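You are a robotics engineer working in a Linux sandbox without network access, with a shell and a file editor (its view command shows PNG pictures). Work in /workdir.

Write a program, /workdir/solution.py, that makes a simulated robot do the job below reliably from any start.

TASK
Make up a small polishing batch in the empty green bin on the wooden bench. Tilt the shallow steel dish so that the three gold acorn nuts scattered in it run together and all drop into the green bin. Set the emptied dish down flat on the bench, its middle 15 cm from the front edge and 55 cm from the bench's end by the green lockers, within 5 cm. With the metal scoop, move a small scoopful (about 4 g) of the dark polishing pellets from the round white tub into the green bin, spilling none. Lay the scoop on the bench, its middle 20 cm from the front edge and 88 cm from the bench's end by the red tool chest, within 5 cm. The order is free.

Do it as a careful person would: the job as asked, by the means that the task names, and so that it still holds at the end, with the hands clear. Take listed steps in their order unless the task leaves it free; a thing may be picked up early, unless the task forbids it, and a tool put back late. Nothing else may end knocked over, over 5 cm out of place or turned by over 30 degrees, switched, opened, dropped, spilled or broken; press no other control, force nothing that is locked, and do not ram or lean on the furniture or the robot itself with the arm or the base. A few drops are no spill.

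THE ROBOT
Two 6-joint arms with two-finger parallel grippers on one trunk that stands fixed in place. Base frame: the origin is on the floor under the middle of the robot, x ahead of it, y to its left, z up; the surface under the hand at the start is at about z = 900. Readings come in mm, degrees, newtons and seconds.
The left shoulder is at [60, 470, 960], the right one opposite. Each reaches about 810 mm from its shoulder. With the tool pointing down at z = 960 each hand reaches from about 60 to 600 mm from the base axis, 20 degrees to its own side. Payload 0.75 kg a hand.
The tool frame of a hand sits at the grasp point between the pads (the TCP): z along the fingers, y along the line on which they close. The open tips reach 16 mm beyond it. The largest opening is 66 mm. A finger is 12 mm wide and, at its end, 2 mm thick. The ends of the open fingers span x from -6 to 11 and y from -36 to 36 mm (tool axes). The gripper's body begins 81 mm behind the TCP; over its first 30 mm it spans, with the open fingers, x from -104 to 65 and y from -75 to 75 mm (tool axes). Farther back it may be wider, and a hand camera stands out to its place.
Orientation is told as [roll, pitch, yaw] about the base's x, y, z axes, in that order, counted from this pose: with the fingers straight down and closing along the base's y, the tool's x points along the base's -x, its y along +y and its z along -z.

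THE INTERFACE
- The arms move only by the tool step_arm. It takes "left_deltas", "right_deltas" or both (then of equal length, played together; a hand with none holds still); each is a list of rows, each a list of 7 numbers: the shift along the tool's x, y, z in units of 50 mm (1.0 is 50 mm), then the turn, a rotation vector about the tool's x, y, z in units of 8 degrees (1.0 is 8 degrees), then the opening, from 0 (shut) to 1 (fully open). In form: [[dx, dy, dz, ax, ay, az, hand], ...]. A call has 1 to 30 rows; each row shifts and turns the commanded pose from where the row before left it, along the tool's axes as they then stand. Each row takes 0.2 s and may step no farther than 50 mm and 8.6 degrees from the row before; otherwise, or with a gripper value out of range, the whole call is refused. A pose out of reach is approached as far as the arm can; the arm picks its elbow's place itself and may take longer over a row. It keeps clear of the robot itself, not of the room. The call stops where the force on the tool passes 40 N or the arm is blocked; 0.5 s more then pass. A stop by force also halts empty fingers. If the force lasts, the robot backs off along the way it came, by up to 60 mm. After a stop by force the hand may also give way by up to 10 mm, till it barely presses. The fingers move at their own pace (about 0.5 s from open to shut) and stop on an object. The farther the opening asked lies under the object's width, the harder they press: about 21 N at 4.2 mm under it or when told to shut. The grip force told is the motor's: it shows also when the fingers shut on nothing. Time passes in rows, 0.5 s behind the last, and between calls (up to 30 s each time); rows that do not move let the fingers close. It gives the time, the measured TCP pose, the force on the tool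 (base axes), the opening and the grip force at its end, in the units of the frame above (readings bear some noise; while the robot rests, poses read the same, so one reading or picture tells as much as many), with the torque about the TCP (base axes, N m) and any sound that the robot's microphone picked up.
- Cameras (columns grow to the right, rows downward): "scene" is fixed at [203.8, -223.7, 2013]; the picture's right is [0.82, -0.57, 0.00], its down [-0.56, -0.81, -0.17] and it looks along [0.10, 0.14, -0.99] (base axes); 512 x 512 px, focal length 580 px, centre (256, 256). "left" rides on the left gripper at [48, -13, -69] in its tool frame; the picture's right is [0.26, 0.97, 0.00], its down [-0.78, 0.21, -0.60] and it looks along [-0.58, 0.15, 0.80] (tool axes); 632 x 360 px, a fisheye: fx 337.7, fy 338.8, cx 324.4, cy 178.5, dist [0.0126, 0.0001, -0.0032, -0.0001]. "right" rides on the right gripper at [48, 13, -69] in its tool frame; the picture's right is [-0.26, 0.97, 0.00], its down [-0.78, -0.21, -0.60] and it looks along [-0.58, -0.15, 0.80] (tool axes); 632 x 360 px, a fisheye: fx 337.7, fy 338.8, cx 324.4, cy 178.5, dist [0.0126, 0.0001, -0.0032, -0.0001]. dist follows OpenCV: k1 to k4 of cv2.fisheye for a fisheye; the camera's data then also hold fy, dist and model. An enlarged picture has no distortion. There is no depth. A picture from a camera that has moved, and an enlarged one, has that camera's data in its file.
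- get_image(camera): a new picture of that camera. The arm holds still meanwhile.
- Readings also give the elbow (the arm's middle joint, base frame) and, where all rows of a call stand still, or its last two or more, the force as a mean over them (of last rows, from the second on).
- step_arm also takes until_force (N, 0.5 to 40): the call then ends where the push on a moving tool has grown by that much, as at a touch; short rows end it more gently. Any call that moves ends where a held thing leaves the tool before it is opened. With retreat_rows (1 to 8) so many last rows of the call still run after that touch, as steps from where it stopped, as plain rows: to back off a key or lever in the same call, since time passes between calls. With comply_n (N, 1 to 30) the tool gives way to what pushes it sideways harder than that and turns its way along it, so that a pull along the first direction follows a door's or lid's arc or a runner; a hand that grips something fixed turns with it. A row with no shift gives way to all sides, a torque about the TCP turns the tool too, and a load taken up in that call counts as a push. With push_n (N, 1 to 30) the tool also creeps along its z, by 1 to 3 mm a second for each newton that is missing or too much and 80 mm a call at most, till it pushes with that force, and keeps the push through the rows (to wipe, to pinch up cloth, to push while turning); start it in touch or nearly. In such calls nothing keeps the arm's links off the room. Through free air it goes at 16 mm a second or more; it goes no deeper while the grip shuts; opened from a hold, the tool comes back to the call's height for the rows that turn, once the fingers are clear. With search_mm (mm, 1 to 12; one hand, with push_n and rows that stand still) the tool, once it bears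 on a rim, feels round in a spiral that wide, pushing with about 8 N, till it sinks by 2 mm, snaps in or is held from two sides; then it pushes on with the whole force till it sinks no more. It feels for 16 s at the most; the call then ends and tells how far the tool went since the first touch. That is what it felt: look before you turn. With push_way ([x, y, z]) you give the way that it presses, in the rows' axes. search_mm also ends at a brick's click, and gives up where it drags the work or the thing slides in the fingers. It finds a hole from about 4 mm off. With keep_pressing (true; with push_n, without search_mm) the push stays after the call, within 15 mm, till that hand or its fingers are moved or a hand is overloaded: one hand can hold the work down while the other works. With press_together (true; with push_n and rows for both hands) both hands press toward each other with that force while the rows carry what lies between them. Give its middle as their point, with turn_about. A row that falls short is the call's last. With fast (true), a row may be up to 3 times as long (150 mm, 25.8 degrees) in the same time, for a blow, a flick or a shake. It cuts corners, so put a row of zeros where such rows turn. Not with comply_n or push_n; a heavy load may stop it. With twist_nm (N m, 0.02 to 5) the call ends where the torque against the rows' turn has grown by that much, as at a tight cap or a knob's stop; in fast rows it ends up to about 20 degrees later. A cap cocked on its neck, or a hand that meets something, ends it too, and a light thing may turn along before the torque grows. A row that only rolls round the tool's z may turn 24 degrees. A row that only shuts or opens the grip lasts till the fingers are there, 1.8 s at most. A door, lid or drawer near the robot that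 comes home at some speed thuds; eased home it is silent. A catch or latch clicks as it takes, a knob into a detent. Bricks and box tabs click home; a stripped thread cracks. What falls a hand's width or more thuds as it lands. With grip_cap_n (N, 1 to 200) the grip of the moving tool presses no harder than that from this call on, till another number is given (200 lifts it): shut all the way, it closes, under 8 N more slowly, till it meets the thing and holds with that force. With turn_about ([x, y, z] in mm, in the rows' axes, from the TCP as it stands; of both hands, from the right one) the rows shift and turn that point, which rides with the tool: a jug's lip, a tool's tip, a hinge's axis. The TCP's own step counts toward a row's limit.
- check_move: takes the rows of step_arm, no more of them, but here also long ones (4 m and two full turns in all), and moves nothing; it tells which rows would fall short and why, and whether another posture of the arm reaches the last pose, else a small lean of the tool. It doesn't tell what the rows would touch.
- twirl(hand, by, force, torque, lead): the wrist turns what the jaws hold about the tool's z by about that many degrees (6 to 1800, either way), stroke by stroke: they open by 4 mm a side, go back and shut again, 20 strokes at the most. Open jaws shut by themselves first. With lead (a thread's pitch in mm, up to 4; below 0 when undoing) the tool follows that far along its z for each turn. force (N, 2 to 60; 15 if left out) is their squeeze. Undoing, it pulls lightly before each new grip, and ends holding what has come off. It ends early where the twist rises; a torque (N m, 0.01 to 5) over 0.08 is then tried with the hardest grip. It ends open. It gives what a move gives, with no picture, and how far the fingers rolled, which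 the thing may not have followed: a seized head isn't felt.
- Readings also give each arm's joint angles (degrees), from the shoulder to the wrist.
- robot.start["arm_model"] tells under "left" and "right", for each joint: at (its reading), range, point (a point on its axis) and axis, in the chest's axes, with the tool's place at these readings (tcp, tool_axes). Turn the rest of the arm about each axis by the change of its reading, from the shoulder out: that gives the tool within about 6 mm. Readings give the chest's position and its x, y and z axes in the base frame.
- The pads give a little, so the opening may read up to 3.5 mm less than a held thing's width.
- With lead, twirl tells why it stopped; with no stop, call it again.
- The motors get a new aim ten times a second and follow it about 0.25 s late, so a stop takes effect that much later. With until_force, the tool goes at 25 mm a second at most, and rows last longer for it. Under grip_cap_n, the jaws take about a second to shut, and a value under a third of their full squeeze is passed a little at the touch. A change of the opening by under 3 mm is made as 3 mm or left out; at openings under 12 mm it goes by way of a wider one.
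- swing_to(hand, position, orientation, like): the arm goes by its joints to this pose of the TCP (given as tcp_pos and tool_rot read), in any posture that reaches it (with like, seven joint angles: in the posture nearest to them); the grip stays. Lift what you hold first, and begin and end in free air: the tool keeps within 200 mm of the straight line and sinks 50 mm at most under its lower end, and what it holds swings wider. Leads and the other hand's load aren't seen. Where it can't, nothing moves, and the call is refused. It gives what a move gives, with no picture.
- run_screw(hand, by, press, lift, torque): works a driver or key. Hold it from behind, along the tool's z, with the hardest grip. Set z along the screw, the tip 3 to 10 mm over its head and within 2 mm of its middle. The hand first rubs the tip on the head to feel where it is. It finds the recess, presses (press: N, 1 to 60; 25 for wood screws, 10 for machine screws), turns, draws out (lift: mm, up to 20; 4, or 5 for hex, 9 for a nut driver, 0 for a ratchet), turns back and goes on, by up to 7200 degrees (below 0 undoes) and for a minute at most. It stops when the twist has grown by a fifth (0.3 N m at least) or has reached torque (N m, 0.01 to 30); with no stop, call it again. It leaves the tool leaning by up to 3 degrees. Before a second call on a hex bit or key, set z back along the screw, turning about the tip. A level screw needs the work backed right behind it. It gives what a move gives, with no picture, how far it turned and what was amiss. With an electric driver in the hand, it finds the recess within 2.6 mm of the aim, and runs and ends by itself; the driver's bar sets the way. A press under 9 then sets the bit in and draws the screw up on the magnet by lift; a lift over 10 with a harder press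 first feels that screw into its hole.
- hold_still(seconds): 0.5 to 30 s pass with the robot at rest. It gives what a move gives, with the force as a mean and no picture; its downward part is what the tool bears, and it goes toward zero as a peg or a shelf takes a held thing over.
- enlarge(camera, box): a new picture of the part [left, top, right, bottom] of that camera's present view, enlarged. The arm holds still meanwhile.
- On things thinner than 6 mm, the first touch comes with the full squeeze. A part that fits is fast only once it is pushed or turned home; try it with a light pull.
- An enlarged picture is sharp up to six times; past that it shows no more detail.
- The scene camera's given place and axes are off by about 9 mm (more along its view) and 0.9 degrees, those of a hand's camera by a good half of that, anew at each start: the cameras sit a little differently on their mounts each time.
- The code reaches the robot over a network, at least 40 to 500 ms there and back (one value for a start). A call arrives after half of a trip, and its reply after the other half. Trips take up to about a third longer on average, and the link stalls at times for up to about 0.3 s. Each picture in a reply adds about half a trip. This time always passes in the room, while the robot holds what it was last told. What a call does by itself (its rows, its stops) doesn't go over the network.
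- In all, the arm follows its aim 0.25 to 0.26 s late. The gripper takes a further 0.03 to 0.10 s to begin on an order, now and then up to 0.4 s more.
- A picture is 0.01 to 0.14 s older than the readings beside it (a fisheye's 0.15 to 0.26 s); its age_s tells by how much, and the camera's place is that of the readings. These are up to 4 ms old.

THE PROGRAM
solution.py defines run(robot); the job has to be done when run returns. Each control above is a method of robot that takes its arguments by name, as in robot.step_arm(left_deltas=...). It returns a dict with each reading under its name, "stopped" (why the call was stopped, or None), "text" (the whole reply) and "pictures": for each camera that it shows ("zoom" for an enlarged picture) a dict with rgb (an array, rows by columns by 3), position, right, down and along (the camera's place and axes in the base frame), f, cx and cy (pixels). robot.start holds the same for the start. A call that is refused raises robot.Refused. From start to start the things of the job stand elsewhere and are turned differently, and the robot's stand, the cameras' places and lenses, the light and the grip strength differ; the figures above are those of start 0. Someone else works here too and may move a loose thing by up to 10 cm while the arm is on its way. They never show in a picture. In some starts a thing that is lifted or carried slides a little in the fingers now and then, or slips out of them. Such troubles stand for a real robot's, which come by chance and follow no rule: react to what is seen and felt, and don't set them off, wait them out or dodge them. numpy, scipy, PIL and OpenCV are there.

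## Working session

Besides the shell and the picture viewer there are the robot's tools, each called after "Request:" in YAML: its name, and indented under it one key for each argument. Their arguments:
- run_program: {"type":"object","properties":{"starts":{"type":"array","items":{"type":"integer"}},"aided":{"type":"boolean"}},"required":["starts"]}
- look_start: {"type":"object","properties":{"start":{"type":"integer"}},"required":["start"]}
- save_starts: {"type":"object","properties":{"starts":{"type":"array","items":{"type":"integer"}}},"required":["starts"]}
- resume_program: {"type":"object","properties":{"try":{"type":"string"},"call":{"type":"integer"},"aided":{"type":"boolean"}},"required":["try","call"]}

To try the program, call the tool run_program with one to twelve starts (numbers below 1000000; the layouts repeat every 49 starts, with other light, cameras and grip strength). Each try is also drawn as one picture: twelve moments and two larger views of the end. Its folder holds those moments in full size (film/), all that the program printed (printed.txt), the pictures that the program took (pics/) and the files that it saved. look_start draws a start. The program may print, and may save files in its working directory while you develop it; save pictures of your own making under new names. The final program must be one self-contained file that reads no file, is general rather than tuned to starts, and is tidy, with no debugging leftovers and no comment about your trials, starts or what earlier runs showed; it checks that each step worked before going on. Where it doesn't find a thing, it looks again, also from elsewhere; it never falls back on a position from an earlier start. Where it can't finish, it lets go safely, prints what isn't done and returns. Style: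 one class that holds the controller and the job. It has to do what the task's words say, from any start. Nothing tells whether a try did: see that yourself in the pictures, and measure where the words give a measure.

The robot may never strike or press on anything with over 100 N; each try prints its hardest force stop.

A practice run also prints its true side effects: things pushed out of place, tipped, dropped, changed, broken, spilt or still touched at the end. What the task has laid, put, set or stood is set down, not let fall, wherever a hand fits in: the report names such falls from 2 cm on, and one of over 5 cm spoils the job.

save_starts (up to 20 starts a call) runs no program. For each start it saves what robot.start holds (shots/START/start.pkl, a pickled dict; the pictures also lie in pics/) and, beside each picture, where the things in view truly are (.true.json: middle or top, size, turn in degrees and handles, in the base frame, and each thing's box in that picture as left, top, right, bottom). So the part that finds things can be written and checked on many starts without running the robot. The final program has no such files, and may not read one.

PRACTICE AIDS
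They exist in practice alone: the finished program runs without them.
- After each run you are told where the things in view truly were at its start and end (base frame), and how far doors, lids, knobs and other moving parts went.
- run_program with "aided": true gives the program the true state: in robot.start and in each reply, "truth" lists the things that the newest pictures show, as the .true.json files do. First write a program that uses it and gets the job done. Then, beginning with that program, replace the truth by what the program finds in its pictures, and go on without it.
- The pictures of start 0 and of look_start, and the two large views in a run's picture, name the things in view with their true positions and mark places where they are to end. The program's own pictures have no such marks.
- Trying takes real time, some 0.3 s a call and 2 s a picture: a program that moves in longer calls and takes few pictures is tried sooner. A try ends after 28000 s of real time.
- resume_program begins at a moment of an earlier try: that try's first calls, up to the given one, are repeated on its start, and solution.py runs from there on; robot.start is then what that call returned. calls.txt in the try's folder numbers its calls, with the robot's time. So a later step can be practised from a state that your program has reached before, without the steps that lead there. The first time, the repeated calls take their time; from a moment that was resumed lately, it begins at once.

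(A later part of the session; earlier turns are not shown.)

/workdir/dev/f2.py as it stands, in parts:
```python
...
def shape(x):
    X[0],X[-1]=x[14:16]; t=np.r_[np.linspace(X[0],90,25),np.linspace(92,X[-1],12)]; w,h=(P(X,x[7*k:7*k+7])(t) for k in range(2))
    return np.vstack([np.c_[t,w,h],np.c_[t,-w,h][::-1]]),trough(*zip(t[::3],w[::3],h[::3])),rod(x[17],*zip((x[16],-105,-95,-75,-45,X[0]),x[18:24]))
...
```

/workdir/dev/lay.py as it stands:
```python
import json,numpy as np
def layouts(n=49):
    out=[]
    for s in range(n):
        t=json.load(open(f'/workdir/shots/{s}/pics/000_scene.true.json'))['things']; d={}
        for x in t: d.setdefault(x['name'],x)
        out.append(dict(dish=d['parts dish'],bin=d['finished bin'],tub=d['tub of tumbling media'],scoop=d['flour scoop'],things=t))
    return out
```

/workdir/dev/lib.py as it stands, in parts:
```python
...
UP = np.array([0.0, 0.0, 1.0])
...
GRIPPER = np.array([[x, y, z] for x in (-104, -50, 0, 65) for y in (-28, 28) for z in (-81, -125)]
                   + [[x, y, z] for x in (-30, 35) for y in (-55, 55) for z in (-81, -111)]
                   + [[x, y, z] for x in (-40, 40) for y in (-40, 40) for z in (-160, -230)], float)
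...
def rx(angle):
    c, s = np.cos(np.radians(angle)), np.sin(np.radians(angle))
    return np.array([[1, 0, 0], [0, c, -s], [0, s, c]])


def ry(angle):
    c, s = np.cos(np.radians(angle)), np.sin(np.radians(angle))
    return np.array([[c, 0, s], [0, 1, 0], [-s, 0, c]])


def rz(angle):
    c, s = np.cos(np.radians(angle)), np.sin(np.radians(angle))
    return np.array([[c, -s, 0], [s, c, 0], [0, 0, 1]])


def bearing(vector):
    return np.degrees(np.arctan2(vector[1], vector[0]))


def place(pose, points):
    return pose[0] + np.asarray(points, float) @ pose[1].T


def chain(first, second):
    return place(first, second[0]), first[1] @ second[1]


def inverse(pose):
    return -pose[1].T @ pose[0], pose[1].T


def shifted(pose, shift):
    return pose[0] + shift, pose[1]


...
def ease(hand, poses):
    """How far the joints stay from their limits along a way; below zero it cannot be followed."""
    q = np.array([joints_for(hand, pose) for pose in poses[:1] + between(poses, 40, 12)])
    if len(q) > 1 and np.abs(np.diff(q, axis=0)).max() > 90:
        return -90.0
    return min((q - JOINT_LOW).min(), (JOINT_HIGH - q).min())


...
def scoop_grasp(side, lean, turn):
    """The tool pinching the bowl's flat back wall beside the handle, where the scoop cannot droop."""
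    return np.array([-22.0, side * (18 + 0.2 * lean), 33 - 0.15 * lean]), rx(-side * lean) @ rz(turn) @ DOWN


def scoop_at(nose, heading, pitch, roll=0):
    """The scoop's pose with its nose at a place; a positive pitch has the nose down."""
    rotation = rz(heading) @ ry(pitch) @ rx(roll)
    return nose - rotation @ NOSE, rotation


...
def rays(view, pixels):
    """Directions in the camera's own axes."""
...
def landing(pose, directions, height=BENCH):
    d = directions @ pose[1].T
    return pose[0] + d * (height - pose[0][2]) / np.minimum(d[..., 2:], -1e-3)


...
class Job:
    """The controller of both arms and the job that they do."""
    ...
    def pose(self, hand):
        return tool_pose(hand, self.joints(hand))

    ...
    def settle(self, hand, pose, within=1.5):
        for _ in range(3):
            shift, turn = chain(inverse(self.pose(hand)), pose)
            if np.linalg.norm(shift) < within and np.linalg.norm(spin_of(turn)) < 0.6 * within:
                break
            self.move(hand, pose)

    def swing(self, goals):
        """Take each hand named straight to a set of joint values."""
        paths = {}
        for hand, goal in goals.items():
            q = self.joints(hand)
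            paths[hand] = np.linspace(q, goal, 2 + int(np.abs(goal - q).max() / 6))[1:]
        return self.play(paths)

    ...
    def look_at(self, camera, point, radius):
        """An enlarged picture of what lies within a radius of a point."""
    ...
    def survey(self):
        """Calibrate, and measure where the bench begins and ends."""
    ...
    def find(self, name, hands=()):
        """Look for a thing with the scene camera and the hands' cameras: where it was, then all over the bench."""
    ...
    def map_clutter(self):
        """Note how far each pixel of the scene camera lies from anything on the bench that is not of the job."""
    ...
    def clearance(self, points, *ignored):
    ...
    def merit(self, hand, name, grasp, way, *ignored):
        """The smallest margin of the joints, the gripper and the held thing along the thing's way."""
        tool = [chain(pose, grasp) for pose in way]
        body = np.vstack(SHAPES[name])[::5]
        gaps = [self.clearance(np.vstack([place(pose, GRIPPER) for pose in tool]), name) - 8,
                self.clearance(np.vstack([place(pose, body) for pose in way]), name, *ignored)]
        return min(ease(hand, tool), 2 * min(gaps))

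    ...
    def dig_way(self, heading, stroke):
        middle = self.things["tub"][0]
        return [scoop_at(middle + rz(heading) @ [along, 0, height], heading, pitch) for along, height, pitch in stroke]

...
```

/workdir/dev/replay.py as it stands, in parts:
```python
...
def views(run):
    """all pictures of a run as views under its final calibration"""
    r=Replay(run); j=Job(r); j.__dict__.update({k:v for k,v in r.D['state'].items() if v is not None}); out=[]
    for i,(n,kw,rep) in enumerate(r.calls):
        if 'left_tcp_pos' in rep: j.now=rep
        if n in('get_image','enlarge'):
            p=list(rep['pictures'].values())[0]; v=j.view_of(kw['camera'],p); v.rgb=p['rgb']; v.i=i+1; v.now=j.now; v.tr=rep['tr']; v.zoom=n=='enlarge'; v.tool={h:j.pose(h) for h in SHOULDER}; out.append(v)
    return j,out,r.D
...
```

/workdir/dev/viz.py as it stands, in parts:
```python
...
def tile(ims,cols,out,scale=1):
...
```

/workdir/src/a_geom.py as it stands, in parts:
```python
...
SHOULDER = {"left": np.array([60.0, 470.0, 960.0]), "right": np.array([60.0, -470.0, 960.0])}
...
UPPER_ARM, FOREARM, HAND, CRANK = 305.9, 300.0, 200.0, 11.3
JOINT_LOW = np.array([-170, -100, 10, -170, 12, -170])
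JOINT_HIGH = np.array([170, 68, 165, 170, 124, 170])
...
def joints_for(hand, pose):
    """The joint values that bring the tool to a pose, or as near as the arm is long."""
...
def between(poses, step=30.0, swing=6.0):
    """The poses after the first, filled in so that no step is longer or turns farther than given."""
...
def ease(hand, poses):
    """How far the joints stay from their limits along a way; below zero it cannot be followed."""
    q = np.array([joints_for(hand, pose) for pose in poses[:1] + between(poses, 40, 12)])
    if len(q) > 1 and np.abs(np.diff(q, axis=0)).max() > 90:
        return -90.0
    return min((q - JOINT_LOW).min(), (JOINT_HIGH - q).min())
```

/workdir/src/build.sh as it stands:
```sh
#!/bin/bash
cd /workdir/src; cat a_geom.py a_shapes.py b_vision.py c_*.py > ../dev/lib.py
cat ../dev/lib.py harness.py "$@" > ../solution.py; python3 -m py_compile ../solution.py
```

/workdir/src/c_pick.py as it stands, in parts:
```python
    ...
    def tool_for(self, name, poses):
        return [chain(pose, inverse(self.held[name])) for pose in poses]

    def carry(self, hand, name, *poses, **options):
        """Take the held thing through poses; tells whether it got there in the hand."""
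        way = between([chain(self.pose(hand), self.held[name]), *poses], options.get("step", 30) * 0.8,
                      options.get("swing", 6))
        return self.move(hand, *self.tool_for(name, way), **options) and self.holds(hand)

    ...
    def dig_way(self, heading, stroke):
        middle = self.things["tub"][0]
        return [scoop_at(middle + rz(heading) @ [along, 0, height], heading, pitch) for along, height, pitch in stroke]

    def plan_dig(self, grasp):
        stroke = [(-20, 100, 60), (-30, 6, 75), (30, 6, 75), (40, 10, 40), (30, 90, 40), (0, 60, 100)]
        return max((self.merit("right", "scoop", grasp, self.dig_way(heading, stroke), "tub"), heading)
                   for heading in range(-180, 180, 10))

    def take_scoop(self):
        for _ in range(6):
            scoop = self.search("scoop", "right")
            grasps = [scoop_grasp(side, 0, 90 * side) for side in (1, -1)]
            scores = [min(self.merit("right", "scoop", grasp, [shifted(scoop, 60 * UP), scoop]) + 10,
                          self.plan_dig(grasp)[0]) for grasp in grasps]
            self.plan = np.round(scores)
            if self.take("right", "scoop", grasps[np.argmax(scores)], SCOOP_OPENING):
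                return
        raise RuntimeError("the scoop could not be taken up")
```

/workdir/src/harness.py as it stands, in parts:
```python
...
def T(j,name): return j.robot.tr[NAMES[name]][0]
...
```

View /workdir/runs/021_start39/film.png

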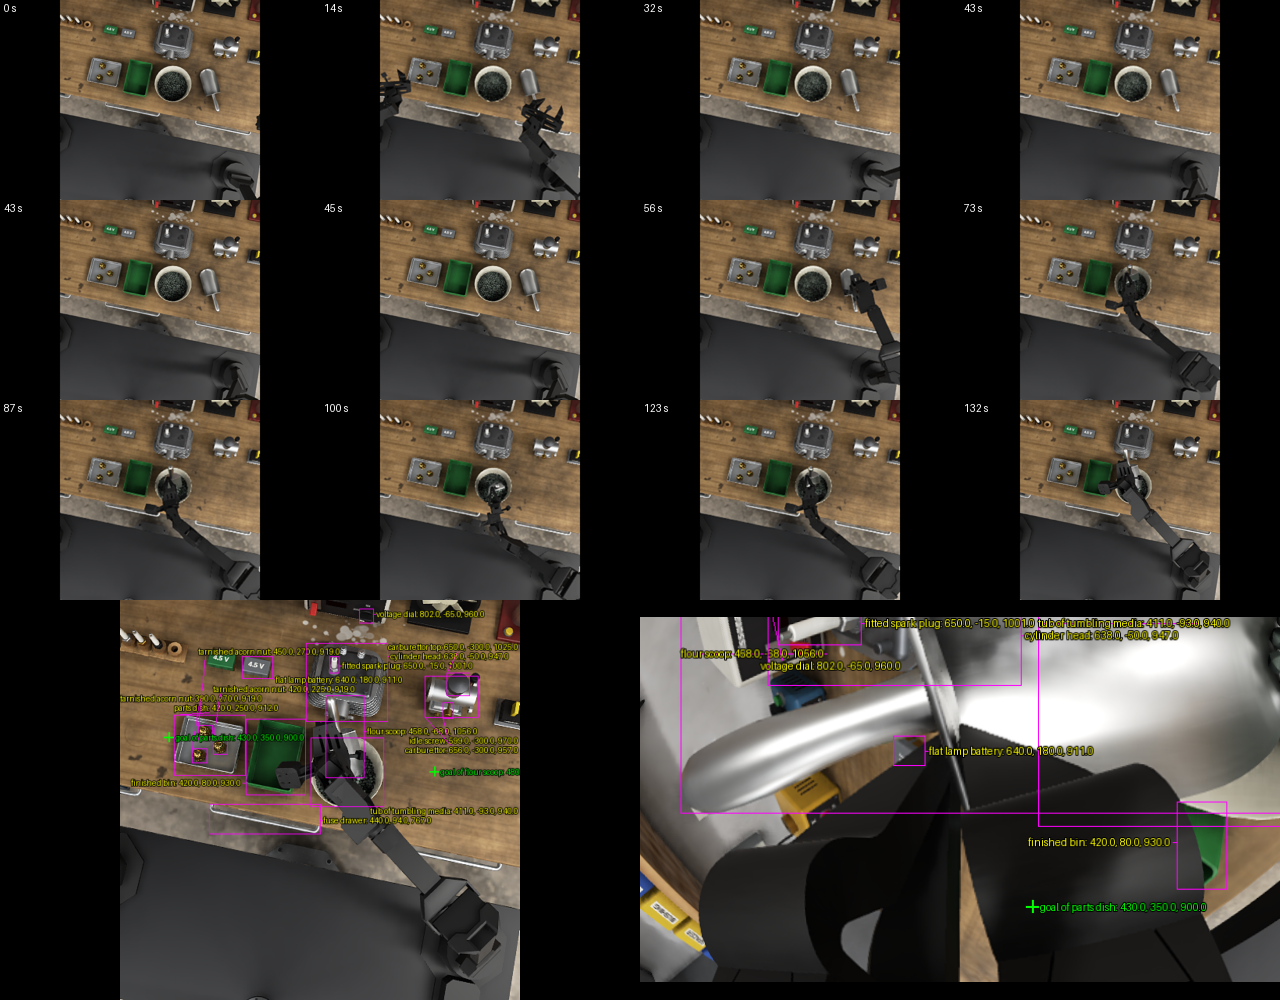

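View /workdir/dev/m.png

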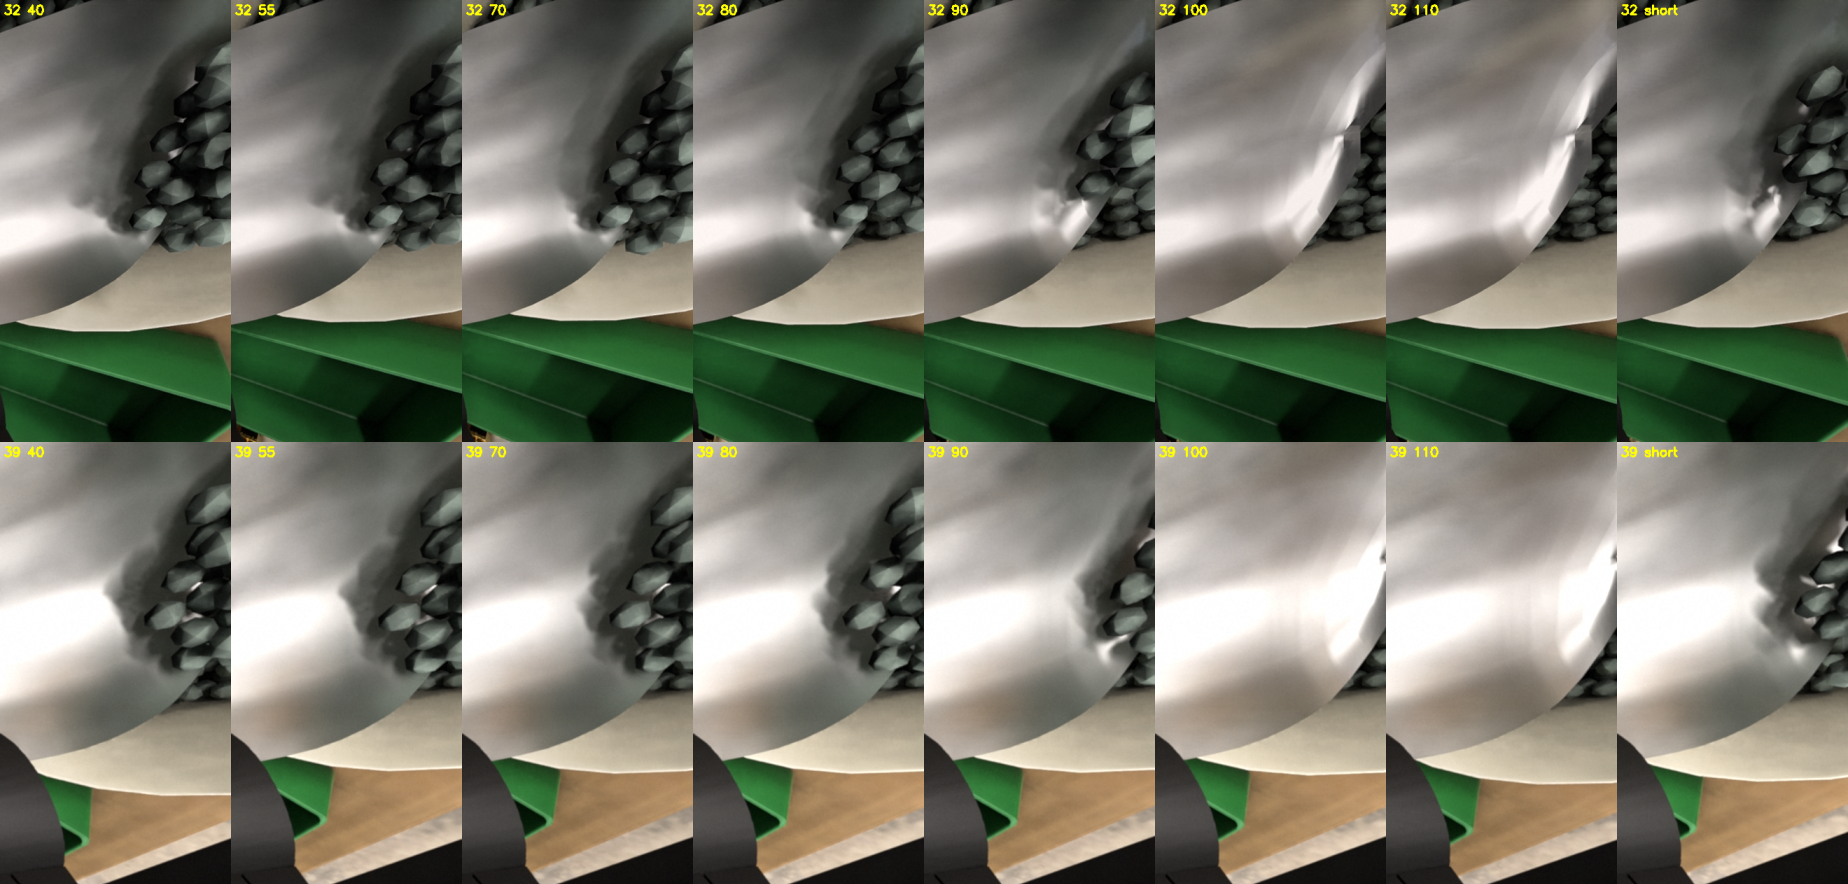

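```bash
cd /workdir/dev; cat ../runs/020_start14/printed.txt ../runs/019_start14/printed.txt; cat > r19.py <<'E'
from replay import *
import sys
j,V,D=views(sys.argv[1]); by={v.i:v for v in V}
print(D['marks'])
ims=[by[i].rgb for n,i in D['marks']][:6]+[by[i+1].rgb for n,i in D['marks']][:6]
tile(ims,6,'m.png',.5)
E
python3 r19.py 020_start14
```

```text
w 1.7 [14. -6.] held [-22.4  18.6  34.9] [-1.1  1.2 90.5] [75.  0.]
lift [-65.5  -6.1  25.2] [-0.3 -3.3 21.4]; dig 19 -80 calls 57
over [-67.3   0.9  24.1] [-1.5  3.2 20. ]; A [-33   1   9] 79 tub 0 [42  0  6] 78 tub 0 [60 -1  8] 26 tub 2 
B [-30   1  10] 78 tub 0 [38  2  9] 56 tub 0 [63  1 11] 26 tub 12 
C [-31   1  11] 71 tub 0 [54 -1  9] 71 tub 0 [69  2 20] 24 tub 19 
D [-33   2   8] 79 tub 0 [32 -2  5] 78 tub 0 [60  2 23] 21 tub 4 
E [-12   0  11] 78 tub 0 [54  0 10] 78 tub 0 [65  0 22] 24 tub 0 STOP 105 stopped in row 6 (right hand): the held thing left the tool; the commanded pose is now the

Traceback (most recent call last):
  File "solution.py", line 784, in run
    try: experiment(j)
         ~~~~~~~~~~^^^
  File "solution.py", line 817, in experiment
    for name,s in STROKES.items(): trial(j,hd,name,s)
                                   ~~~~~^^^^^^^^^^^^^
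  File "solution.py", line 809, in trial
    if not j.holds(h): raise RuntimeError('lost')
                       ^^^^^^^^^^^^^^^^^^^^^^^^^^
RuntimeError: lost
w 1.7 [14. 11. 14. 14.  5. -6. -6. -6.] held [-22.6  19.3  32.3] [ 0.1  0.1 90.9] [75.  0.]
lift [-65.6  -6.8  24.7] [-0.5 -3.1 20. ]; dig 22 -70 calls 55
over [-67.7   1.4  23.2] [-2.2  4.1 19.9]; A [50.4  2.9 13.2] tub [ 3.2 -0.1  0. ] | B [46.8  3.1 14.4] tub [ 3.2 -0.1  0. ] | C [57.7  3.6 10.8] tub [11.1  1.3  0. ] | D [50.5  1.2 13.8] tub [10.4 -0.6  0. ] | E [51.3  4.1 10.2] tub [10.1 -1.5  0. ] | F [43.9  0.8 13.4] tub [0. 0. 0.] | end [-66.7   0.4  19.6] [-1.3  3.2 15. ]; [('A', 65), ('B', 76), ('C', 87), ('D', 98), ('E', 106)]
```

View /workdir/dev/m.png

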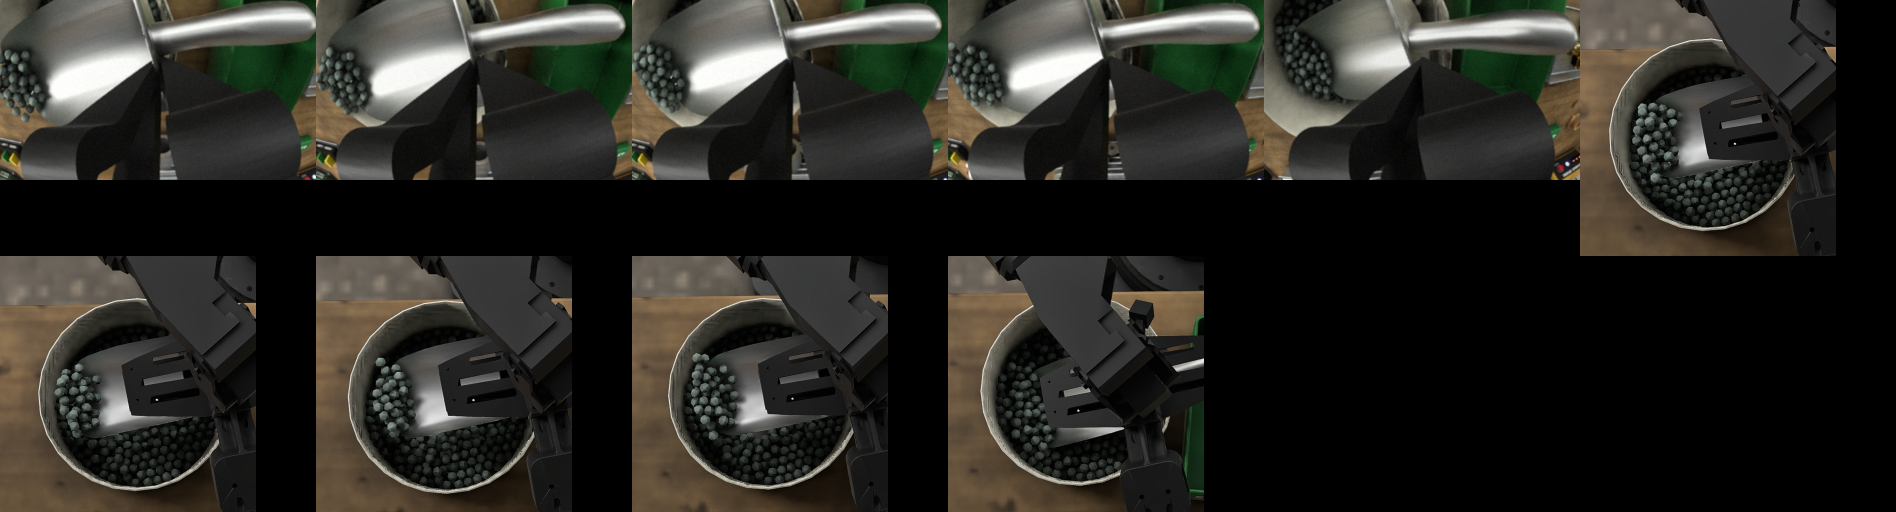

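```bash
cd /workdir/src; python3 - <<'E'
s=open('a_shapes.py').read()
s=s.replace('''def scoop_at(nose, heading, pitch, roll=0):
    """The scoop's pose with its nose at a place; a positive pitch has the nose down."""
    rotation = rz(heading) @ ry(pitch) @ rx(roll)''','''def scoop_at(nose, heading, pitch, slant=0):
    """The scoop's pose with its nose at a place; a positive pitch has the nose down."""
    rotation = rz(heading) @ ry(pitch) @ rz(slant)''')
open('a_shapes.py','w').write(s)
E
./build.sh x5.py; cd ../dev; cat p3.py | head -40; cat > off.py <<'E'
from lib import *
import pickle, json
from lay import layouts
np.set_printoptions(precision=1, suppress=True, linewidth=220)
L=layouts()
class Still:
    class Refused(Exception): pass
    def __init__(s,n): s.start=pickle.load(open(f'/workdir/shots/{n}/start.pkl','rb'))
    def get_image(s,camera): return s.start
def job(n):
    j=Job(Still(n)); l=L[n]
    for k in('tub','bin','dish','scoop'):
        t=l[k]; yaw=t['yaw']
        if k=='bin': yaw+=90
        if k=='scoop': yaw=bearing(np.array(t['centre'])-t['handles'][0])
        j.things[k]=(np.array([*t['centre'][:2],900.]),rz(yaw))
    top=[t for t in l['things'] if t['name']=='main bench top'][0]; j.front=top['top'][0]-top['size'][1]/2-30
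    j.ends=dict(left=top['top'][1]+1050,right=top['top'][1]-1050)
    j.map_clutter()
    # the arms stand in the start picture: keep only clutter at the back
    v,room=j.clutter; r,c=np.mgrid[:512,:512]; g=landing(v.pose,rays(v,np.dstack([c,r])))
    taken=(room==0)&(g[...,0]>j.front+245)
    j.clutter=v,cv2.distanceTransform(1-taken.astype(np.uint8),cv2.DIST_L2,3)*1113/v.focal[0]
    return j
E
cat > p4.py <<'E'
from off import *
for n in range(49):
    j=job(n); sc=j.things['scoop']; out=[]
    for side in(1,-1):
        g=scoop_grasp(side,0,90*side); M=lambda way,*i:j.merit('right','scoop',g,way,*i)
        pick=M([shifted(sc,60*UP),sc]); tub=j.things['tub'][0]; b=j.things['bin'][0]
        dig=max((M(j.dig_way(h,[(-20,100,50),(-20,9,78),(10,9,78),(18,18,45),(20,95,40),(0,55,97)]),'tub'),h) for h in range(-180,180,10))
        dump=max((M([scoop_at(b+[0,0,z],h,p) for z,p in((115,50),(zz,75),(zz,107))],'bin'),h,zz) for h in range(-180,180,10) for zz in(65,))
        out.append('pick %4.0f dig %4.0f %4d dump %4.0f %4d'%(pick,*dig,*dump[:2]))
    print(n,j.front,*out,sep=' | ')
E
time python3 p4.py
```

```text
from lib import *
from lay import layouts
L=layouts(); H=np.arange(-180,180,15)
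def tools(ps,g): return [chain(p,g) for p in ps]
for name,seq in dict(dig=[(-20,100,60),(-30,6,75),(30,6,75),(40,10,40),(30,90,40)],dig0=[(-20,100,60),(-30,6,75),(30,6,75),(40,10,40),(60,60,20),(62,100,-20)],meter=[(0,60,40),(0,60,100)]).items():
    for side in(1,-1):
        E=np.array([[ease('right',tools([scoop_at(np.array([*l['tub']['centre'][:2],900])+rz(h)@[a,0,z],h,p) for a,z,p in seq],scoop_grasp(side,0,90*side))) for h in H] for l in L[::2]])
        print(name,side,{int(h):(int(e),int(m)) for h,e,m in zip(H,E.min(0),np.median(E,0)) if m>3},'worst best',E.max(1).min().round())
0 | 230.0 | pick   48 dig   37  -90 dump    7 -110 | pick   44 dig   38 -170 dump   17 -150
1 | 330.0 | pick   12 dig   38 -100 dump    2  -90 | pick   42 dig   38  170 dump    2 -140
2 | 330.0 | pick    0 dig   35 -100 dump    2 -100 | pick  -10 dig   32 -180 dump    2 -140
3 | 230.0 | pick   22 dig   36  -90 dump   14 -100 | pick   47 dig   37 -170 dump   24 -150
4 | 230.0 | pick   44 dig   38  -90 dump   -4  160 | pick   47 dig   38 -170 dump    2 -140
5 | 280.0 | pick   10 dig   34  -90 dump    2 -110 | pick   20 dig   38 -180 dump    2 -150
6 | 330.0 | pick   29 dig   26 -110 dump    2 -100 | pick   29 dig   23 -170 dump    2 -150
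7 | 280.0 | pick   46 dig   38  -90 dump    2  -90 | pick   48 dig   38 -170 dump    2 -140
8 | 280.0 | pick   46 dig   27 -100 dump    2 -100 | pick   16 dig   23  160 dump    2 -140
9 | 330.0 | pick   37 dig   38  -90 dump    2  -90 | pick   33 dig   38  170 dump    2 -140
10 | 280.0 | pick   29 dig   38  -90 dump   -5  170 | pick   47 dig   38 -180 dump    2 -150
11 | 230.0 | pick   43 dig   33  -90 dump   15  -90 | pick   36 dig   32 -180 dump   37 -160
12 | 330.0 | pick   45 dig   35 -110 dump    7 -120 | pick   44 dig   20  150 dump    2  170
13 | 230.0 | pick   46 dig   32 -100 dump    7 -110 | pick   43 dig   38 -180 dump    2 -140
14 | 330.0 | pick   28 dig   38 -100 dump   15 -110 | pick  -16 dig   38  170 dump   16 -150
15 | 330.0 | pick    2 dig   29 -110 dump    2 -100 | pick   46 dig   30 -180 dump    2 -140
16 | 330.0 | pick  -16 dig   38 -100 dump   15 -100 | pick  -12 dig   38  170 dump   19 -160
17 | 230.0 | pick   29 dig   27 -110 dump   15 -100 | pick   29 dig   38 -180 dump   38 -160
18 | 330.0 | pick   42 dig   36  -90 dump    2 -100 | pick   42 dig   37 -170 dump    2 -150
19 | 280.0 | pick  -16 dig   38 -100 dump   15 -110 | pick   -7 dig   38 -180 dump   18 -150
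20 | 330.0 | pick   32 dig   38  -90 dump    2 -120 | pick   46 dig   38 -180 dump    2 -140
21 | 230.0 | pick  -16 dig   33  -80 dump   15 -100 | pick   -6 dig   36 -170 dump   15 -140
22 | 280.0 | pick    7 dig   16 -120 dump    2 -110 | pick    7 dig   38 -180 dump   21 -150
23 | 280.0 | pick   13 dig   38  -90 dump   -1 -110 | pick   48 dig   36 -180 dump    2 -140
24 | 280.0 | pick   48 dig   38  -90 dump    7 -110 | pick   48 dig   38 -180 dump   13 -140
25 | 280.0 | pick    0 dig    2 -130 dump    2 -110 | pick    0 dig    6 -150 dump    2 -140Traceback (most recent call last):
  File "/workdir/dev/p4.py", line 3, in <module>
    j=job(n); sc=j.things['scoop']; out=[]
  File "/workdir/dev/off.py", line 17, in job
    top=[t for t in l['things'] if t['name']=='main bench top'][0]; j.front=top['top'][0]-top['size'][1]/2-30
        ~~~~~~~~~~~~~~~~~~~~~~~~~~~~~~~~~~~~~~~~~~~~~~~~~~~~~~~^^^
IndexError: list index out of range

real	0m5.565s
user	0m5.451s
sys	0m0.256s
```

```bash
cd /workdir/dev; python3 - <<'E'
s=open('off.py').read()
s=s.replace("""    top=[t for t in l['things'] if t['name']=='main bench top'][0]; j.front=top['top'][0]-top['size'][1]/2-30
    j.ends=dict(left=top['top'][1]+1050,right=top['top'][1]-1050)
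""","""    j.front=round((l['dish']['centre'][0]-140)/50)*50+30. if False else None
    tops=[t for t in l['things'] if t['name']=='main bench top']
    if tops: top=tops[0]; j.front=top['top'][0]-400; j.ends=dict(left=top['top'][1]+1050,right=top['top'][1]-1050)
    else: j.front=l['dish']['centre'][0]-140; j.ends=dict(left=l['dish']['centre'][1]+650,right=l['dish']['centre'][1]-1450)
""")
open('off.py','w').write(s)
E
cat > p5.py <<'E'
from off import *
J=[job(n) for n in range(49)]
print([(j.front,round(j.things['dish'][0][0]-j.front),round(j.ends['left']-j.things['dish'][0][1])) for j in J[:30]])
for side in(1,-1):
  g=scoop_grasp(side,0,90*side)
  for z,p in((65,100),(65,107),(80,107),(95,107),(80,115),(95,115)):
    r=[]
    for j in J:
        b=j.things['bin'][0]; best=(-99,)
        for h in range(-180,180,10):
            way=[scoop_at(b+[0,0,zz],h,pp) for zz,pp in((115,50),(z,75),(z,p))]; tool=[chain(w,g) for w in way]
            e=ease('right',tool); c=j.clearance(np.vstack([place(t,GRIPPER) for t in tool]),'scoop')
            best=max(best,(min(e,2*(c-8)),e,c,h))
        r.append(best)
    r=np.array(r); print(side,z,p,'min',r.min(0),'med',np.median(r,0))
E
time python3 p5.py
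```

```text
[(230.0, 140, 650), (330.0, 140, 650), (330.0, 140, 650), (230.0, 140, 650), (230.0, 140, 650), (280.0, 140, 650), (330.0, 140, 650), (280.0, 140, 650), (280.0, 140, 650), (330.0, 140, 650), (280.0, 140, 650), (230.0, 140, 650), (330.0, 140, 650), (230.0, 140, 650), (330.0, 140, 650), (330.0, 140, 650), (330.0, 140, 650), (230.0, 140, 650), (330.0, 140, 650), (280.0, 140, 650), (330.0, 140, 650), (230.0, 140, 650), (280.0, 140, 650), (280.0, 140, 650), (280.0, 140, 650), (280.0, 140, 650), (280.0, 140, 650), (230.0, 140, 650), (230.0, 140, 650), (230.0, 140, 650)]
1 65 100 min [  -1.8   -1.8    7.3 -120. ] med [   2.     2.    28.9 -110. ]
1 65 107 min [  -4.8   -4.8    7.3 -120. ] med [   2.     2.    15.6 -100. ]
1 80 107 min [  -3.3   -3.3    7.7 -120. ] med [   2.     2.    30.2 -110. ]
1 95 107 min [   1.5    2.     8.8 -120. ] med [   2.     2.    27.4 -110. ]
1 80 115 min [  -6.8   -6.8    8.  -130. ] med [ -6.7  -6.7  40.7 150. ]
1 95 115 min [  -5.4   -5.4    8.5 -120. ] med [   2.     2.    15.9 -110. ]
-1 65 100 min [   2.     2.    34.8 -180. ] med [   2.     2.    59.8 -160. ]
-1 65 107 min [   2.     2.    15.6 -180. ] med [   2.     2.    44.3 -160. ]
-1 80 107 min [   2.     2.    30.6 -170. ] med [   2.     2.    57.8 -160. ]
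-1 95 107 min [   2.     2.    45.6 -180. ] med [   2.     2.    65.6 -160. ]
-1 80 115 min [   2.     2.    14.6 -180. ] med [   2.     2.    40.7 -160. ]
-1 95 115 min [   2.     2.    15.9 -170. ] med [   2.     2.    55.7 -150. ]
real	0m13.834s
user	0m13.412s
sys	0m0.560s
```

```bash
cd /workdir/src; python3 - <<'E'
s=open('a_geom.py').read()
s=s.replace('''    """How far the joints stay from their limits along a way; below zero it cannot be followed."""
    q = np.array([joints_for(hand, pose) for pose in poses[:1] + between(poses, 40, 12)])
    if len(q) > 1 and np.abs(np.diff(q, axis=0)).max() > 90:
        return -90.0
    return min((q - JOINT_LOW).min(), (JOINT_HIGH - q).min())''','''    """How far the arm stays from its joints' limits and its full length along a way; below zero it falls short."""
    poses = poses[:1] + between(poses, 40, 12)
    q = np.array([joints_for(hand, pose) for pose in poses])
    if len(q) > 1 and np.abs(np.diff(q, axis=0)).max() > 90:
        return -90.0
    span = max(np.linalg.norm(p - HAND * r[:, 2] - SHOULDER[hand]) for p, r in poses)
    return min((q - JOINT_LOW).min(), (JOINT_HIGH - q).min(), UPPER_ARM + FOREARM - span)''')
open('a_geom.py','w').write(s)
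E
./build.sh x5.py; cd ../dev; cat > p5.py <<'E'
from off import *
J=[job(n) for n in range(49)]
for side in(1,-1):
  g=scoop_grasp(side,0,90*side)
  for z,p,p0 in((65,102,70),(65,107,70),(80,107,70),(80,107,60),(80,115,70)):
    r=[]
    for j in J:
        b=j.things['bin'][0]; best=(-99,)
        for h in range(-180,180,10):
            way=[scoop_at(b+rz(h)@[12,0,zz],h,pp) for zz,pp in((100,p0),(z,80),(z,p))]; tool=[chain(w,g) for w in way]
            e=ease('right',tool); c=j.clearance(np.vstack([place(t,GRIPPER) for t in tool]),'scoop')
            best=max(best,(min(e,2*(c-8)),e,c,h))
        r.append(best)
    r=np.array(r); print(side,z,p,p0,'min',r.min(0),'med',np.median(r,0),np.sort(r[:,0])[:6])
E
time python3 p5.py
```

```text
1 65 102 70 min [   4.    4.   10. -110.] med [  22.7   22.9   24.2 -100. ] [4.  4.4 6.7 7.2 7.7 7.7]
1 65 107 70 min [ -10.6    4.     2.7 -110. ] med [  15.2   23.1   15.6 -100. ] [-10.6   4.    4.7   7.2   7.7   7.7]
1 80 107 70 min [   4.3    5.5   10.1 -110. ] med [  23.1   23.6   26.  -100. ] [4.3 4.4 4.7 4.7 9.5 9.6]
1 80 107 60 min [  -0.2   -0.2   10.1 -120. ] med [  16.7   22.2   26.4 -100. ] [-0.2 -0.2 -0.2  0.9  4.3  4.4]
1 80 115 70 min [ -14.2   -9.8    0.9 -120. ] med [ -14.2   23.1    0.9 -100. ] [-14.2 -14.2 -14.2 -14.2 -14.2 -14.2]
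-1 65 102 70 min [  20.4   20.4   29.4 -170. ] med [  37.5   37.5   55.6 -160. ] [20.4 22.6 22.6 22.6 27.8 27.8]
-1 65 107 70 min [  15.7   15.7   17.1 -170. ] med [  37.5   37.5   49.5 -160. ] [15.7 18.1 20.4 22.6 22.6 27.8]
-1 80 107 70 min [  20.4   20.4   30.6 -170. ] med [  38.5   38.5   59.3 -160. ] [20.4 22.8 22.8 22.8 27.9 27.9]
-1 80 107 60 min [  -4.9   -4.9   30.6 -170. ] med [  29.1   29.1   59.3 -160. ] [-4.9 -4.9 -4.9  1.   7.  11.1]
-1 80 115 70 min [  15.7   15.7   17.9 -170. ] med [  35.1   35.1   50.3 -160. ] [15.7 19.9 20.4 22.8 22.8 27.9]
real	0m12.153s
user	0m11.662s
sys	0m0.660s
```

```bash
cd /workdir/src; python3 - <<'E'
s=open('c_pick.py').read()
s=s.replace('''        return [scoop_at(middle + rz(heading) @ [along, 0, height], heading, pitch) for along, height, pitch in stroke]''','''        return [scoop_at(middle + rz(heading) @ [along, 0, height], heading, *tilt) for along, height, *tilt in stroke]''')
s=s.replace("for side in (1, -1)]","for side in self.sides]")
open('c_pick.py','w').write(s)
E
cat > x6.py <<'E'
Job.sides=(1,)
def prepare(j):
    j.survey()
    for name in('tub','bin','dish','scoop'): j.find(name)
    j.map_clutter(); j.refit=lambda *a:True; j.take_scoop(); h='right'
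    s=chain(j.pose(h),j.held['scoop'])
    j.carry(h,'scoop',shifted(s,120*UP)); m,hd=j.plan_dig(inverse(j.held['scoop'])); print('dig',round(m),hd,'calls',len(j.robot.calls))
    j.swing({h:joints_for(h,j.tool_for('scoop',j.dig_way(hd,[(0,120,45)]))[0])}); j.find('tub') or j.things.update(tub=(np.array([*T(j,'tub')['centre'][:2],900.]),np.eye(3)))
    return hd
def snap(j,name):
    h='right'; e=chain(j.pose(h),j.held['scoop']); n=place(e,[100,0,10]); j.marks.append((name,len(j.robot.calls)+1)); j.look_at('scene',n,55)
def experiment(j):
    hd=prepare(j); h='right'; way=lambda *s:j.dig_way(hd,s); go=lambda *s,**k:j.carry(h,'scoop',*way(*s),**k)
    def dig():
        go((-20,45,78)); j.settle(h,j.tool_for('scoop',way((-20,45,78)))[0],2); go((-20,9,78),step=8); go((10,9,78),step=8); go((15,10,55),(18,18,45),(10,60,45),step=8,swing=3)
    def show(n): go((10,60,45),(35,90,12),swing=4); snap(j,n); go((10,60,45))
    dig(); show('full')
    for s in(20,30,40,50,60):
        go((0,55,70),(0,55,70,s),swing=3); go((0,55,70),swing=4); show('s%d'%s)
    dig(); show('full')
    for p in(84,87,90,93):
        go((0,55,75),swing=4); go((0,55,p),swing=1.5); show('p%d'%p)
E
./build.sh x6.py
```

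```text
(no output)
```

Request:
run_program:
  starts: [0,11,13]
  aided: true

```text
start 0: the program ran to its end; ended at 231 s after 113 calls; force stops 0; side effects: media scoop is still touched; picture: runs/022_start0/film.png
truly, at the start (base frame, mm): parts dish middle [370.0, 200.0, 912.0], turned 0.0 degrees; finished bin middle [370.0, 30.0, 930.0], turned 90.0 degrees; tarnished acorn nut middle [340.0, 220.0, 919.0], turned 0.0 degrees; tarnished acorn nut middle [370.0, 175.0, 919.0], turned 0.0 degrees; tarnished acorn nut middle [400.0, 220.0, 919.0], turned 0.0 degrees; main bench top top [630.0, -200.0, 900.0], turned -90.0 degrees; flour scoop middle [361.0, -332.0, 921.0], turned 177.0 degrees; tub of tumbling media middle [330.0, -127.0, 940.0], turned 92.0 degrees; idle screw middle [549.0, -350.0, 970.0], turned to 0.0 degrees (shut 0.0, open 180.0); carburettor top middle [600.0, -350.0, 1025.0], turned -90.0 degrees; new spark plug middle [590.0, 460.0, 944.0], turned 0.0 degrees; used spark plug middle [590.0, 420.0, 944.0], turned 0.0 degrees; horn fuse middle [600.0, -514.0, 937.0], turned -90.0 degrees; choke knob middle [628.0, -388.0, 998.0], slid to -0.0 (shut 0.0, open 15.0); sooty spark plug middle [590.0, 380.0, 944.0], turned 0.0 degrees; lamp fuse middle [600.0, -560.0, 937.0], turned -90.0 degrees
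truly, at the end (base frame, mm): parts dish middle [370.0, 200.0, 912.0], turned 0.0 degrees; finished bin middle [370.0, 30.0, 930.0], turned 90.0 degrees; tarnished acorn nut middle [340.0, 220.0, 919.0], turned 0.0 degrees; tarnished acorn nut middle [370.0, 175.0, 919.0], turned 0.0 degrees; tarnished acorn nut middle [400.0, 220.0, 919.0], turned 0.0 degrees; main bench top top [630.0, -200.0, 900.0], turned -90.0 degrees; flour scoop middle [324.0, -57.0, 1030.0], turned 90.0 degrees; tub of tumbling media middle [317.0, -124.0, 940.0], turned 98.0 degrees; fitted spark plug middle [600.0, -65.0, 1001.0], turned -90.0 degrees; cylinder head middle [588.0, -100.0, 947.0], turned -90.0 degrees; fuse drawer middle [390.0, 44.0, 767.0], slid to 0.0 (shut 0.0, open 304.0); flat lamp battery middle [590.0, 130.0, 911.0], turned -90.0 degrees; idle screw middle [549.0, -350.0, 970.0], turned to 0.0 degrees (shut 0.0, open 180.0); carburettor top middle [600.0, -350.0, 1025.0], turned -90.0 degrees; carburettor middle [606.0, -350.0, 957.0], turned -90.0 degrees; flat lamp battery middle [590.0, 220.0, 911.0], turned -90.0 degrees
truly, parts that move: idle screw turns from 0 (shut) to 180 (open) degrees: 0 at the start, 0 to 0 on the way, 0 at the end; choke knob slides from 0 (shut) to 15 (open) mm: -0 at the start, -0 to -0 on the way, -0 at the end; remote button slides from 0 (shut) to 5 (open) mm: -0 at the start, -0 to -0 on the way, -0 at the end; relay drawer slides from 0 (shut) to 304 (open) mm: 0 at the start, 0 to 0 on the way, 0 at the end; bearing drawer slides from 0 (shut) to 304 (open) mm: 0 at the start, 0 to 0 on the way, 0 at the end; fuse drawer slides from 0 (shut) to 304 (open) mm: 0 at the start, 0 to 0 on the way, 0 at the end; supply switch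 turns from 0 (shut) to 50 (open) degrees: -0 at the start, -0 to -0 on the way, -0 at the end
dig 31 -90 calls 51

start 11: the program ran to its end; ended at 247 s after 116 calls; force stops 0; side effects: media scoop is still touched; picture: runs/022_start11/film.png
truly, at the start (base frame, mm): parts dish middle [370.0, 150.0, 912.0], turned 0.0 degrees; finished bin middle [320.0, -28.0, 930.0], turned -85.0 degrees; tarnished acorn nut middle [340.0, 170.0, 919.0], turned 0.0 degrees; tarnished acorn nut middle [370.0, 125.0, 919.0], turned 0.0 degrees; tarnished acorn nut middle [400.0, 170.0, 919.0], turned 0.0 degrees; main bench top top [630.0, -250.0, 900.0], turned -90.0 degrees; flour scoop middle [361.0, -457.0, 921.0], turned 138.0 degrees; tub of tumbling media middle [325.0, -194.0, 940.0], turned -179.0 degrees; new spark plug middle [590.0, 410.0, 944.0], turned 0.0 degrees; used spark plug middle [590.0, 370.0, 944.0], turned 0.0 degrees; hex bolt middle [530.0, 650.0, 924.0], turned 17.0 degrees; sooty spark plug middle [590.0, 330.0, 944.0], turned 0.0 degrees; fitted spark plug middle [600.0, -115.0, 1001.0], turned -90.0 degrees; relay drawer middle [390.0, 483.0, 767.0], slid to 0.0 (shut 0.0, open 304.0); spark plug rack middle [590.0, 350.0, 912.0], turned -90.0 degrees; idle screw middle [549.0, -400.0, 970.0], turned to 0.0 degrees (shut 0.0, open 180.0)
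truly, at the end (base frame, mm): parts dish middle [370.0, 150.0, 912.0], turned 0.0 degrees; finished bin middle [320.0, -28.0, 930.0], turned -85.0 degrees; tarnished acorn nut middle [340.0, 170.0, 919.0], turned 0.0 degrees; tarnished acorn nut middle [370.0, 125.0, 919.0], turned 0.0 degrees; tarnished acorn nut middle [400.0, 170.0, 919.0], turned 0.0 degrees; main bench top top [630.0, -250.0, 900.0], turned -90.0 degrees; flour scoop middle [301.0, -140.0, 1040.0], turned 109.0 degrees; tub of tumbling media middle [310.0, -200.0, 940.0], turned -176.0 degrees; fitted spark plug middle [600.0, -115.0, 1001.0], turned -90.0 degrees; cylinder head middle [588.0, -150.0, 947.0], turned -90.0 degrees; fuse drawer middle [390.0, -6.0, 767.0], slid to 0.0 (shut 0.0, open 304.0); idle screw middle [549.0, -400.0, 970.0], turned to 0.0 degrees (shut 0.0, open 180.0); flat lamp battery middle [590.0, 80.0, 911.0], turned -90.0 degrees; carburettor top middle [600.0, -400.0, 1025.0], turned -90.0 degrees; carburettor middle [606.0, -400.0, 957.0], turned -90.0 degrees; flat lamp battery middle [590.0, 170.0, 911.0], turned -90.0 degrees
truly, parts that move: relay drawer slides from 0 (shut) to 304 (open) mm: 0 at the start, 0 to 0 on the way, 0 at the end; idle screw turns from 0 (shut) to 180 (open) degrees: 0 at the start, 0 to 0 on the way, 0 at the end; choke knob slides from 0 (shut) to 15 (open) mm: -0 at the start, -0 to -0 on the way, -0 at the end; remote button slides from 0 (shut) to 5 (open) mm: -0 at the start, -0 to -0 on the way, -0 at the end; bearing drawer slides from 0 (shut) to 304 (open) mm: 0 at the start, 0 to 0 on the way, 0 at the end; fuse drawer slides from 0 (shut) to 304 (open) mm: 0 at the start, 0 to 0 on the way, 0 at the end
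dig 18 -70 calls 50

start 13: the program ran to its end; ended at 210 s after 118 calls; force stops 0; side effects: media scoop is still touched; picture: runs/022_start13/film.png
truly, at the start (base frame, mm): parts dish middle [370.0, 200.0, 912.0], turned 0.0 degrees; finished bin middle [380.0, 48.0, 930.0], turned -95.0 degrees; tarnished acorn nut middle [340.0, 220.0, 919.0], turned 0.0 degrees; tarnished acorn nut middle [370.0, 175.0, 919.0], turned 0.0 degrees; tarnished acorn nut middle [400.0, 220.0, 919.0], turned 0.0 degrees; main bench top top [630.0, -200.0, 900.0], turned -90.0 degrees; flour scoop middle [342.0, -434.0, 921.0], turned 29.0 degrees; tub of tumbling media middle [380.0, -126.0, 940.0], turned 178.0 degrees; new spark plug middle [590.0, 460.0, 944.0], turned 0.0 degrees; used spark plug middle [590.0, 420.0, 944.0], turned 0.0 degrees; sooty spark plug middle [590.0, 380.0, 944.0], turned 0.0 degrees; idle screw middle [549.0, -350.0, 970.0], turned to 0.0 degrees (shut 0.0, open 180.0); spark plug rack middle [590.0, 400.0, 912.0], turned -90.0 degrees; carburettor top middle [600.0, -350.0, 1025.0], turned -90.0 degrees; hex bolt middle [530.0, 700.0, 924.0], turned 17.0 degrees; relay drawer middle [390.0, 533.0, 767.0], slid to 0.0 (shut 0.0, open 304.0)
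truly, at the end (base frame, mm): parts dish middle [370.0, 200.0, 912.0], turned 0.0 degrees; finished bin middle [380.0, 48.0, 930.0], turned -95.0 degrees; tarnished acorn nut middle [340.0, 220.0, 919.0], turned 0.0 degrees; tarnished acorn nut middle [370.0, 175.0, 919.0], turned 0.0 degrees; tarnished acorn nut middle [400.0, 220.0, 919.0], turned 0.0 degrees; main bench top top [630.0, -200.0, 900.0], turned -90.0 degrees; flour scoop middle [391.0, -59.0, 1031.0], turned 80.0 degrees; tub of tumbling media middle [372.0, -124.0, 940.0], turned -177.0 degrees; fitted spark plug middle [600.0, -65.0, 1001.0], turned -90.0 degrees; cylinder head middle [588.0, -100.0, 947.0], turned -90.0 degrees; flat lamp battery middle [590.0, 130.0, 911.0], turned -90.0 degrees; fuse drawer middle [390.0, 44.0, 767.0], slid to 0.0 (shut 0.0, open 304.0); idle screw middle [549.0, -350.0, 970.0], turned to 0.0 degrees (shut 0.0, open 180.0); carburettor top middle [600.0, -350.0, 1025.0], turned -90.0 degrees; voltage dial middle [752.0, -115.0, 960.0], turned to 0.0 degrees (shut 0.0, open 180.0); carburettor middle [606.0, -350.0, 957.0], turned -90.0 degrees
truly, parts that move: idle screw turns from 0 (shut) to 180 (open) degrees: 0 at the start, 0 to 0 on the way, 0 at the end; relay drawer slides from 0 (shut) to 304 (open) mm: 0 at the start, 0 to 0 on the way, 0 at the end; choke knob slides from 0 (shut) to 15 (open) mm: -0 at the start, -0 to -0 on the way, -0 at the end; bearing drawer slides from 0 (shut) to 304 (open) mm: 0 at the start, 0 to 0 on the way, 0 at the end; remote button slides from 0 (shut) to 5 (open) mm: -0 at the start, -0 to -0 on the way, -0 at the end; vacuum brake bleeder needle turns from 0 (shut) to 270 (open) degrees: -0 at the start, -0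 to -0 on the way, -0 at the end; bleeder vent button slides from 0 (shut) to 5 (open) mm: -0 at the start, -0 to -0 on the way, -0 at the end; fuse drawer slides from 0 (shut) to 304 (open) mm: 0 at the start, 0 to 0 on the way, 0 at the end
dig 31 -100 calls 53
```

```bash
cd /workdir/dev; cat > mk.py <<'E'
from replay import *
import sys
ims=[]; cols=0
for run in sys.argv[2:]:
    j,V,D=views(run); by={v.i:v for v in V}; cols=max(cols,len(D['marks']))
    for name,i in D['marks']:
        im=by[i].rgb.copy(); cv2.putText(im,run[9:]+' '+name,(5,40),0,1.3,(255,255,0),2); ims.append(im)
tile(ims,min(cols,int(sys.argv[1])),'m.png',1900/min(cols,int(sys.argv[1]))/max(i.shape[1] for i in ims))
E
python3 mk.py 6 022_start0 022_start11 022_start13
```

```text
(no output)
```

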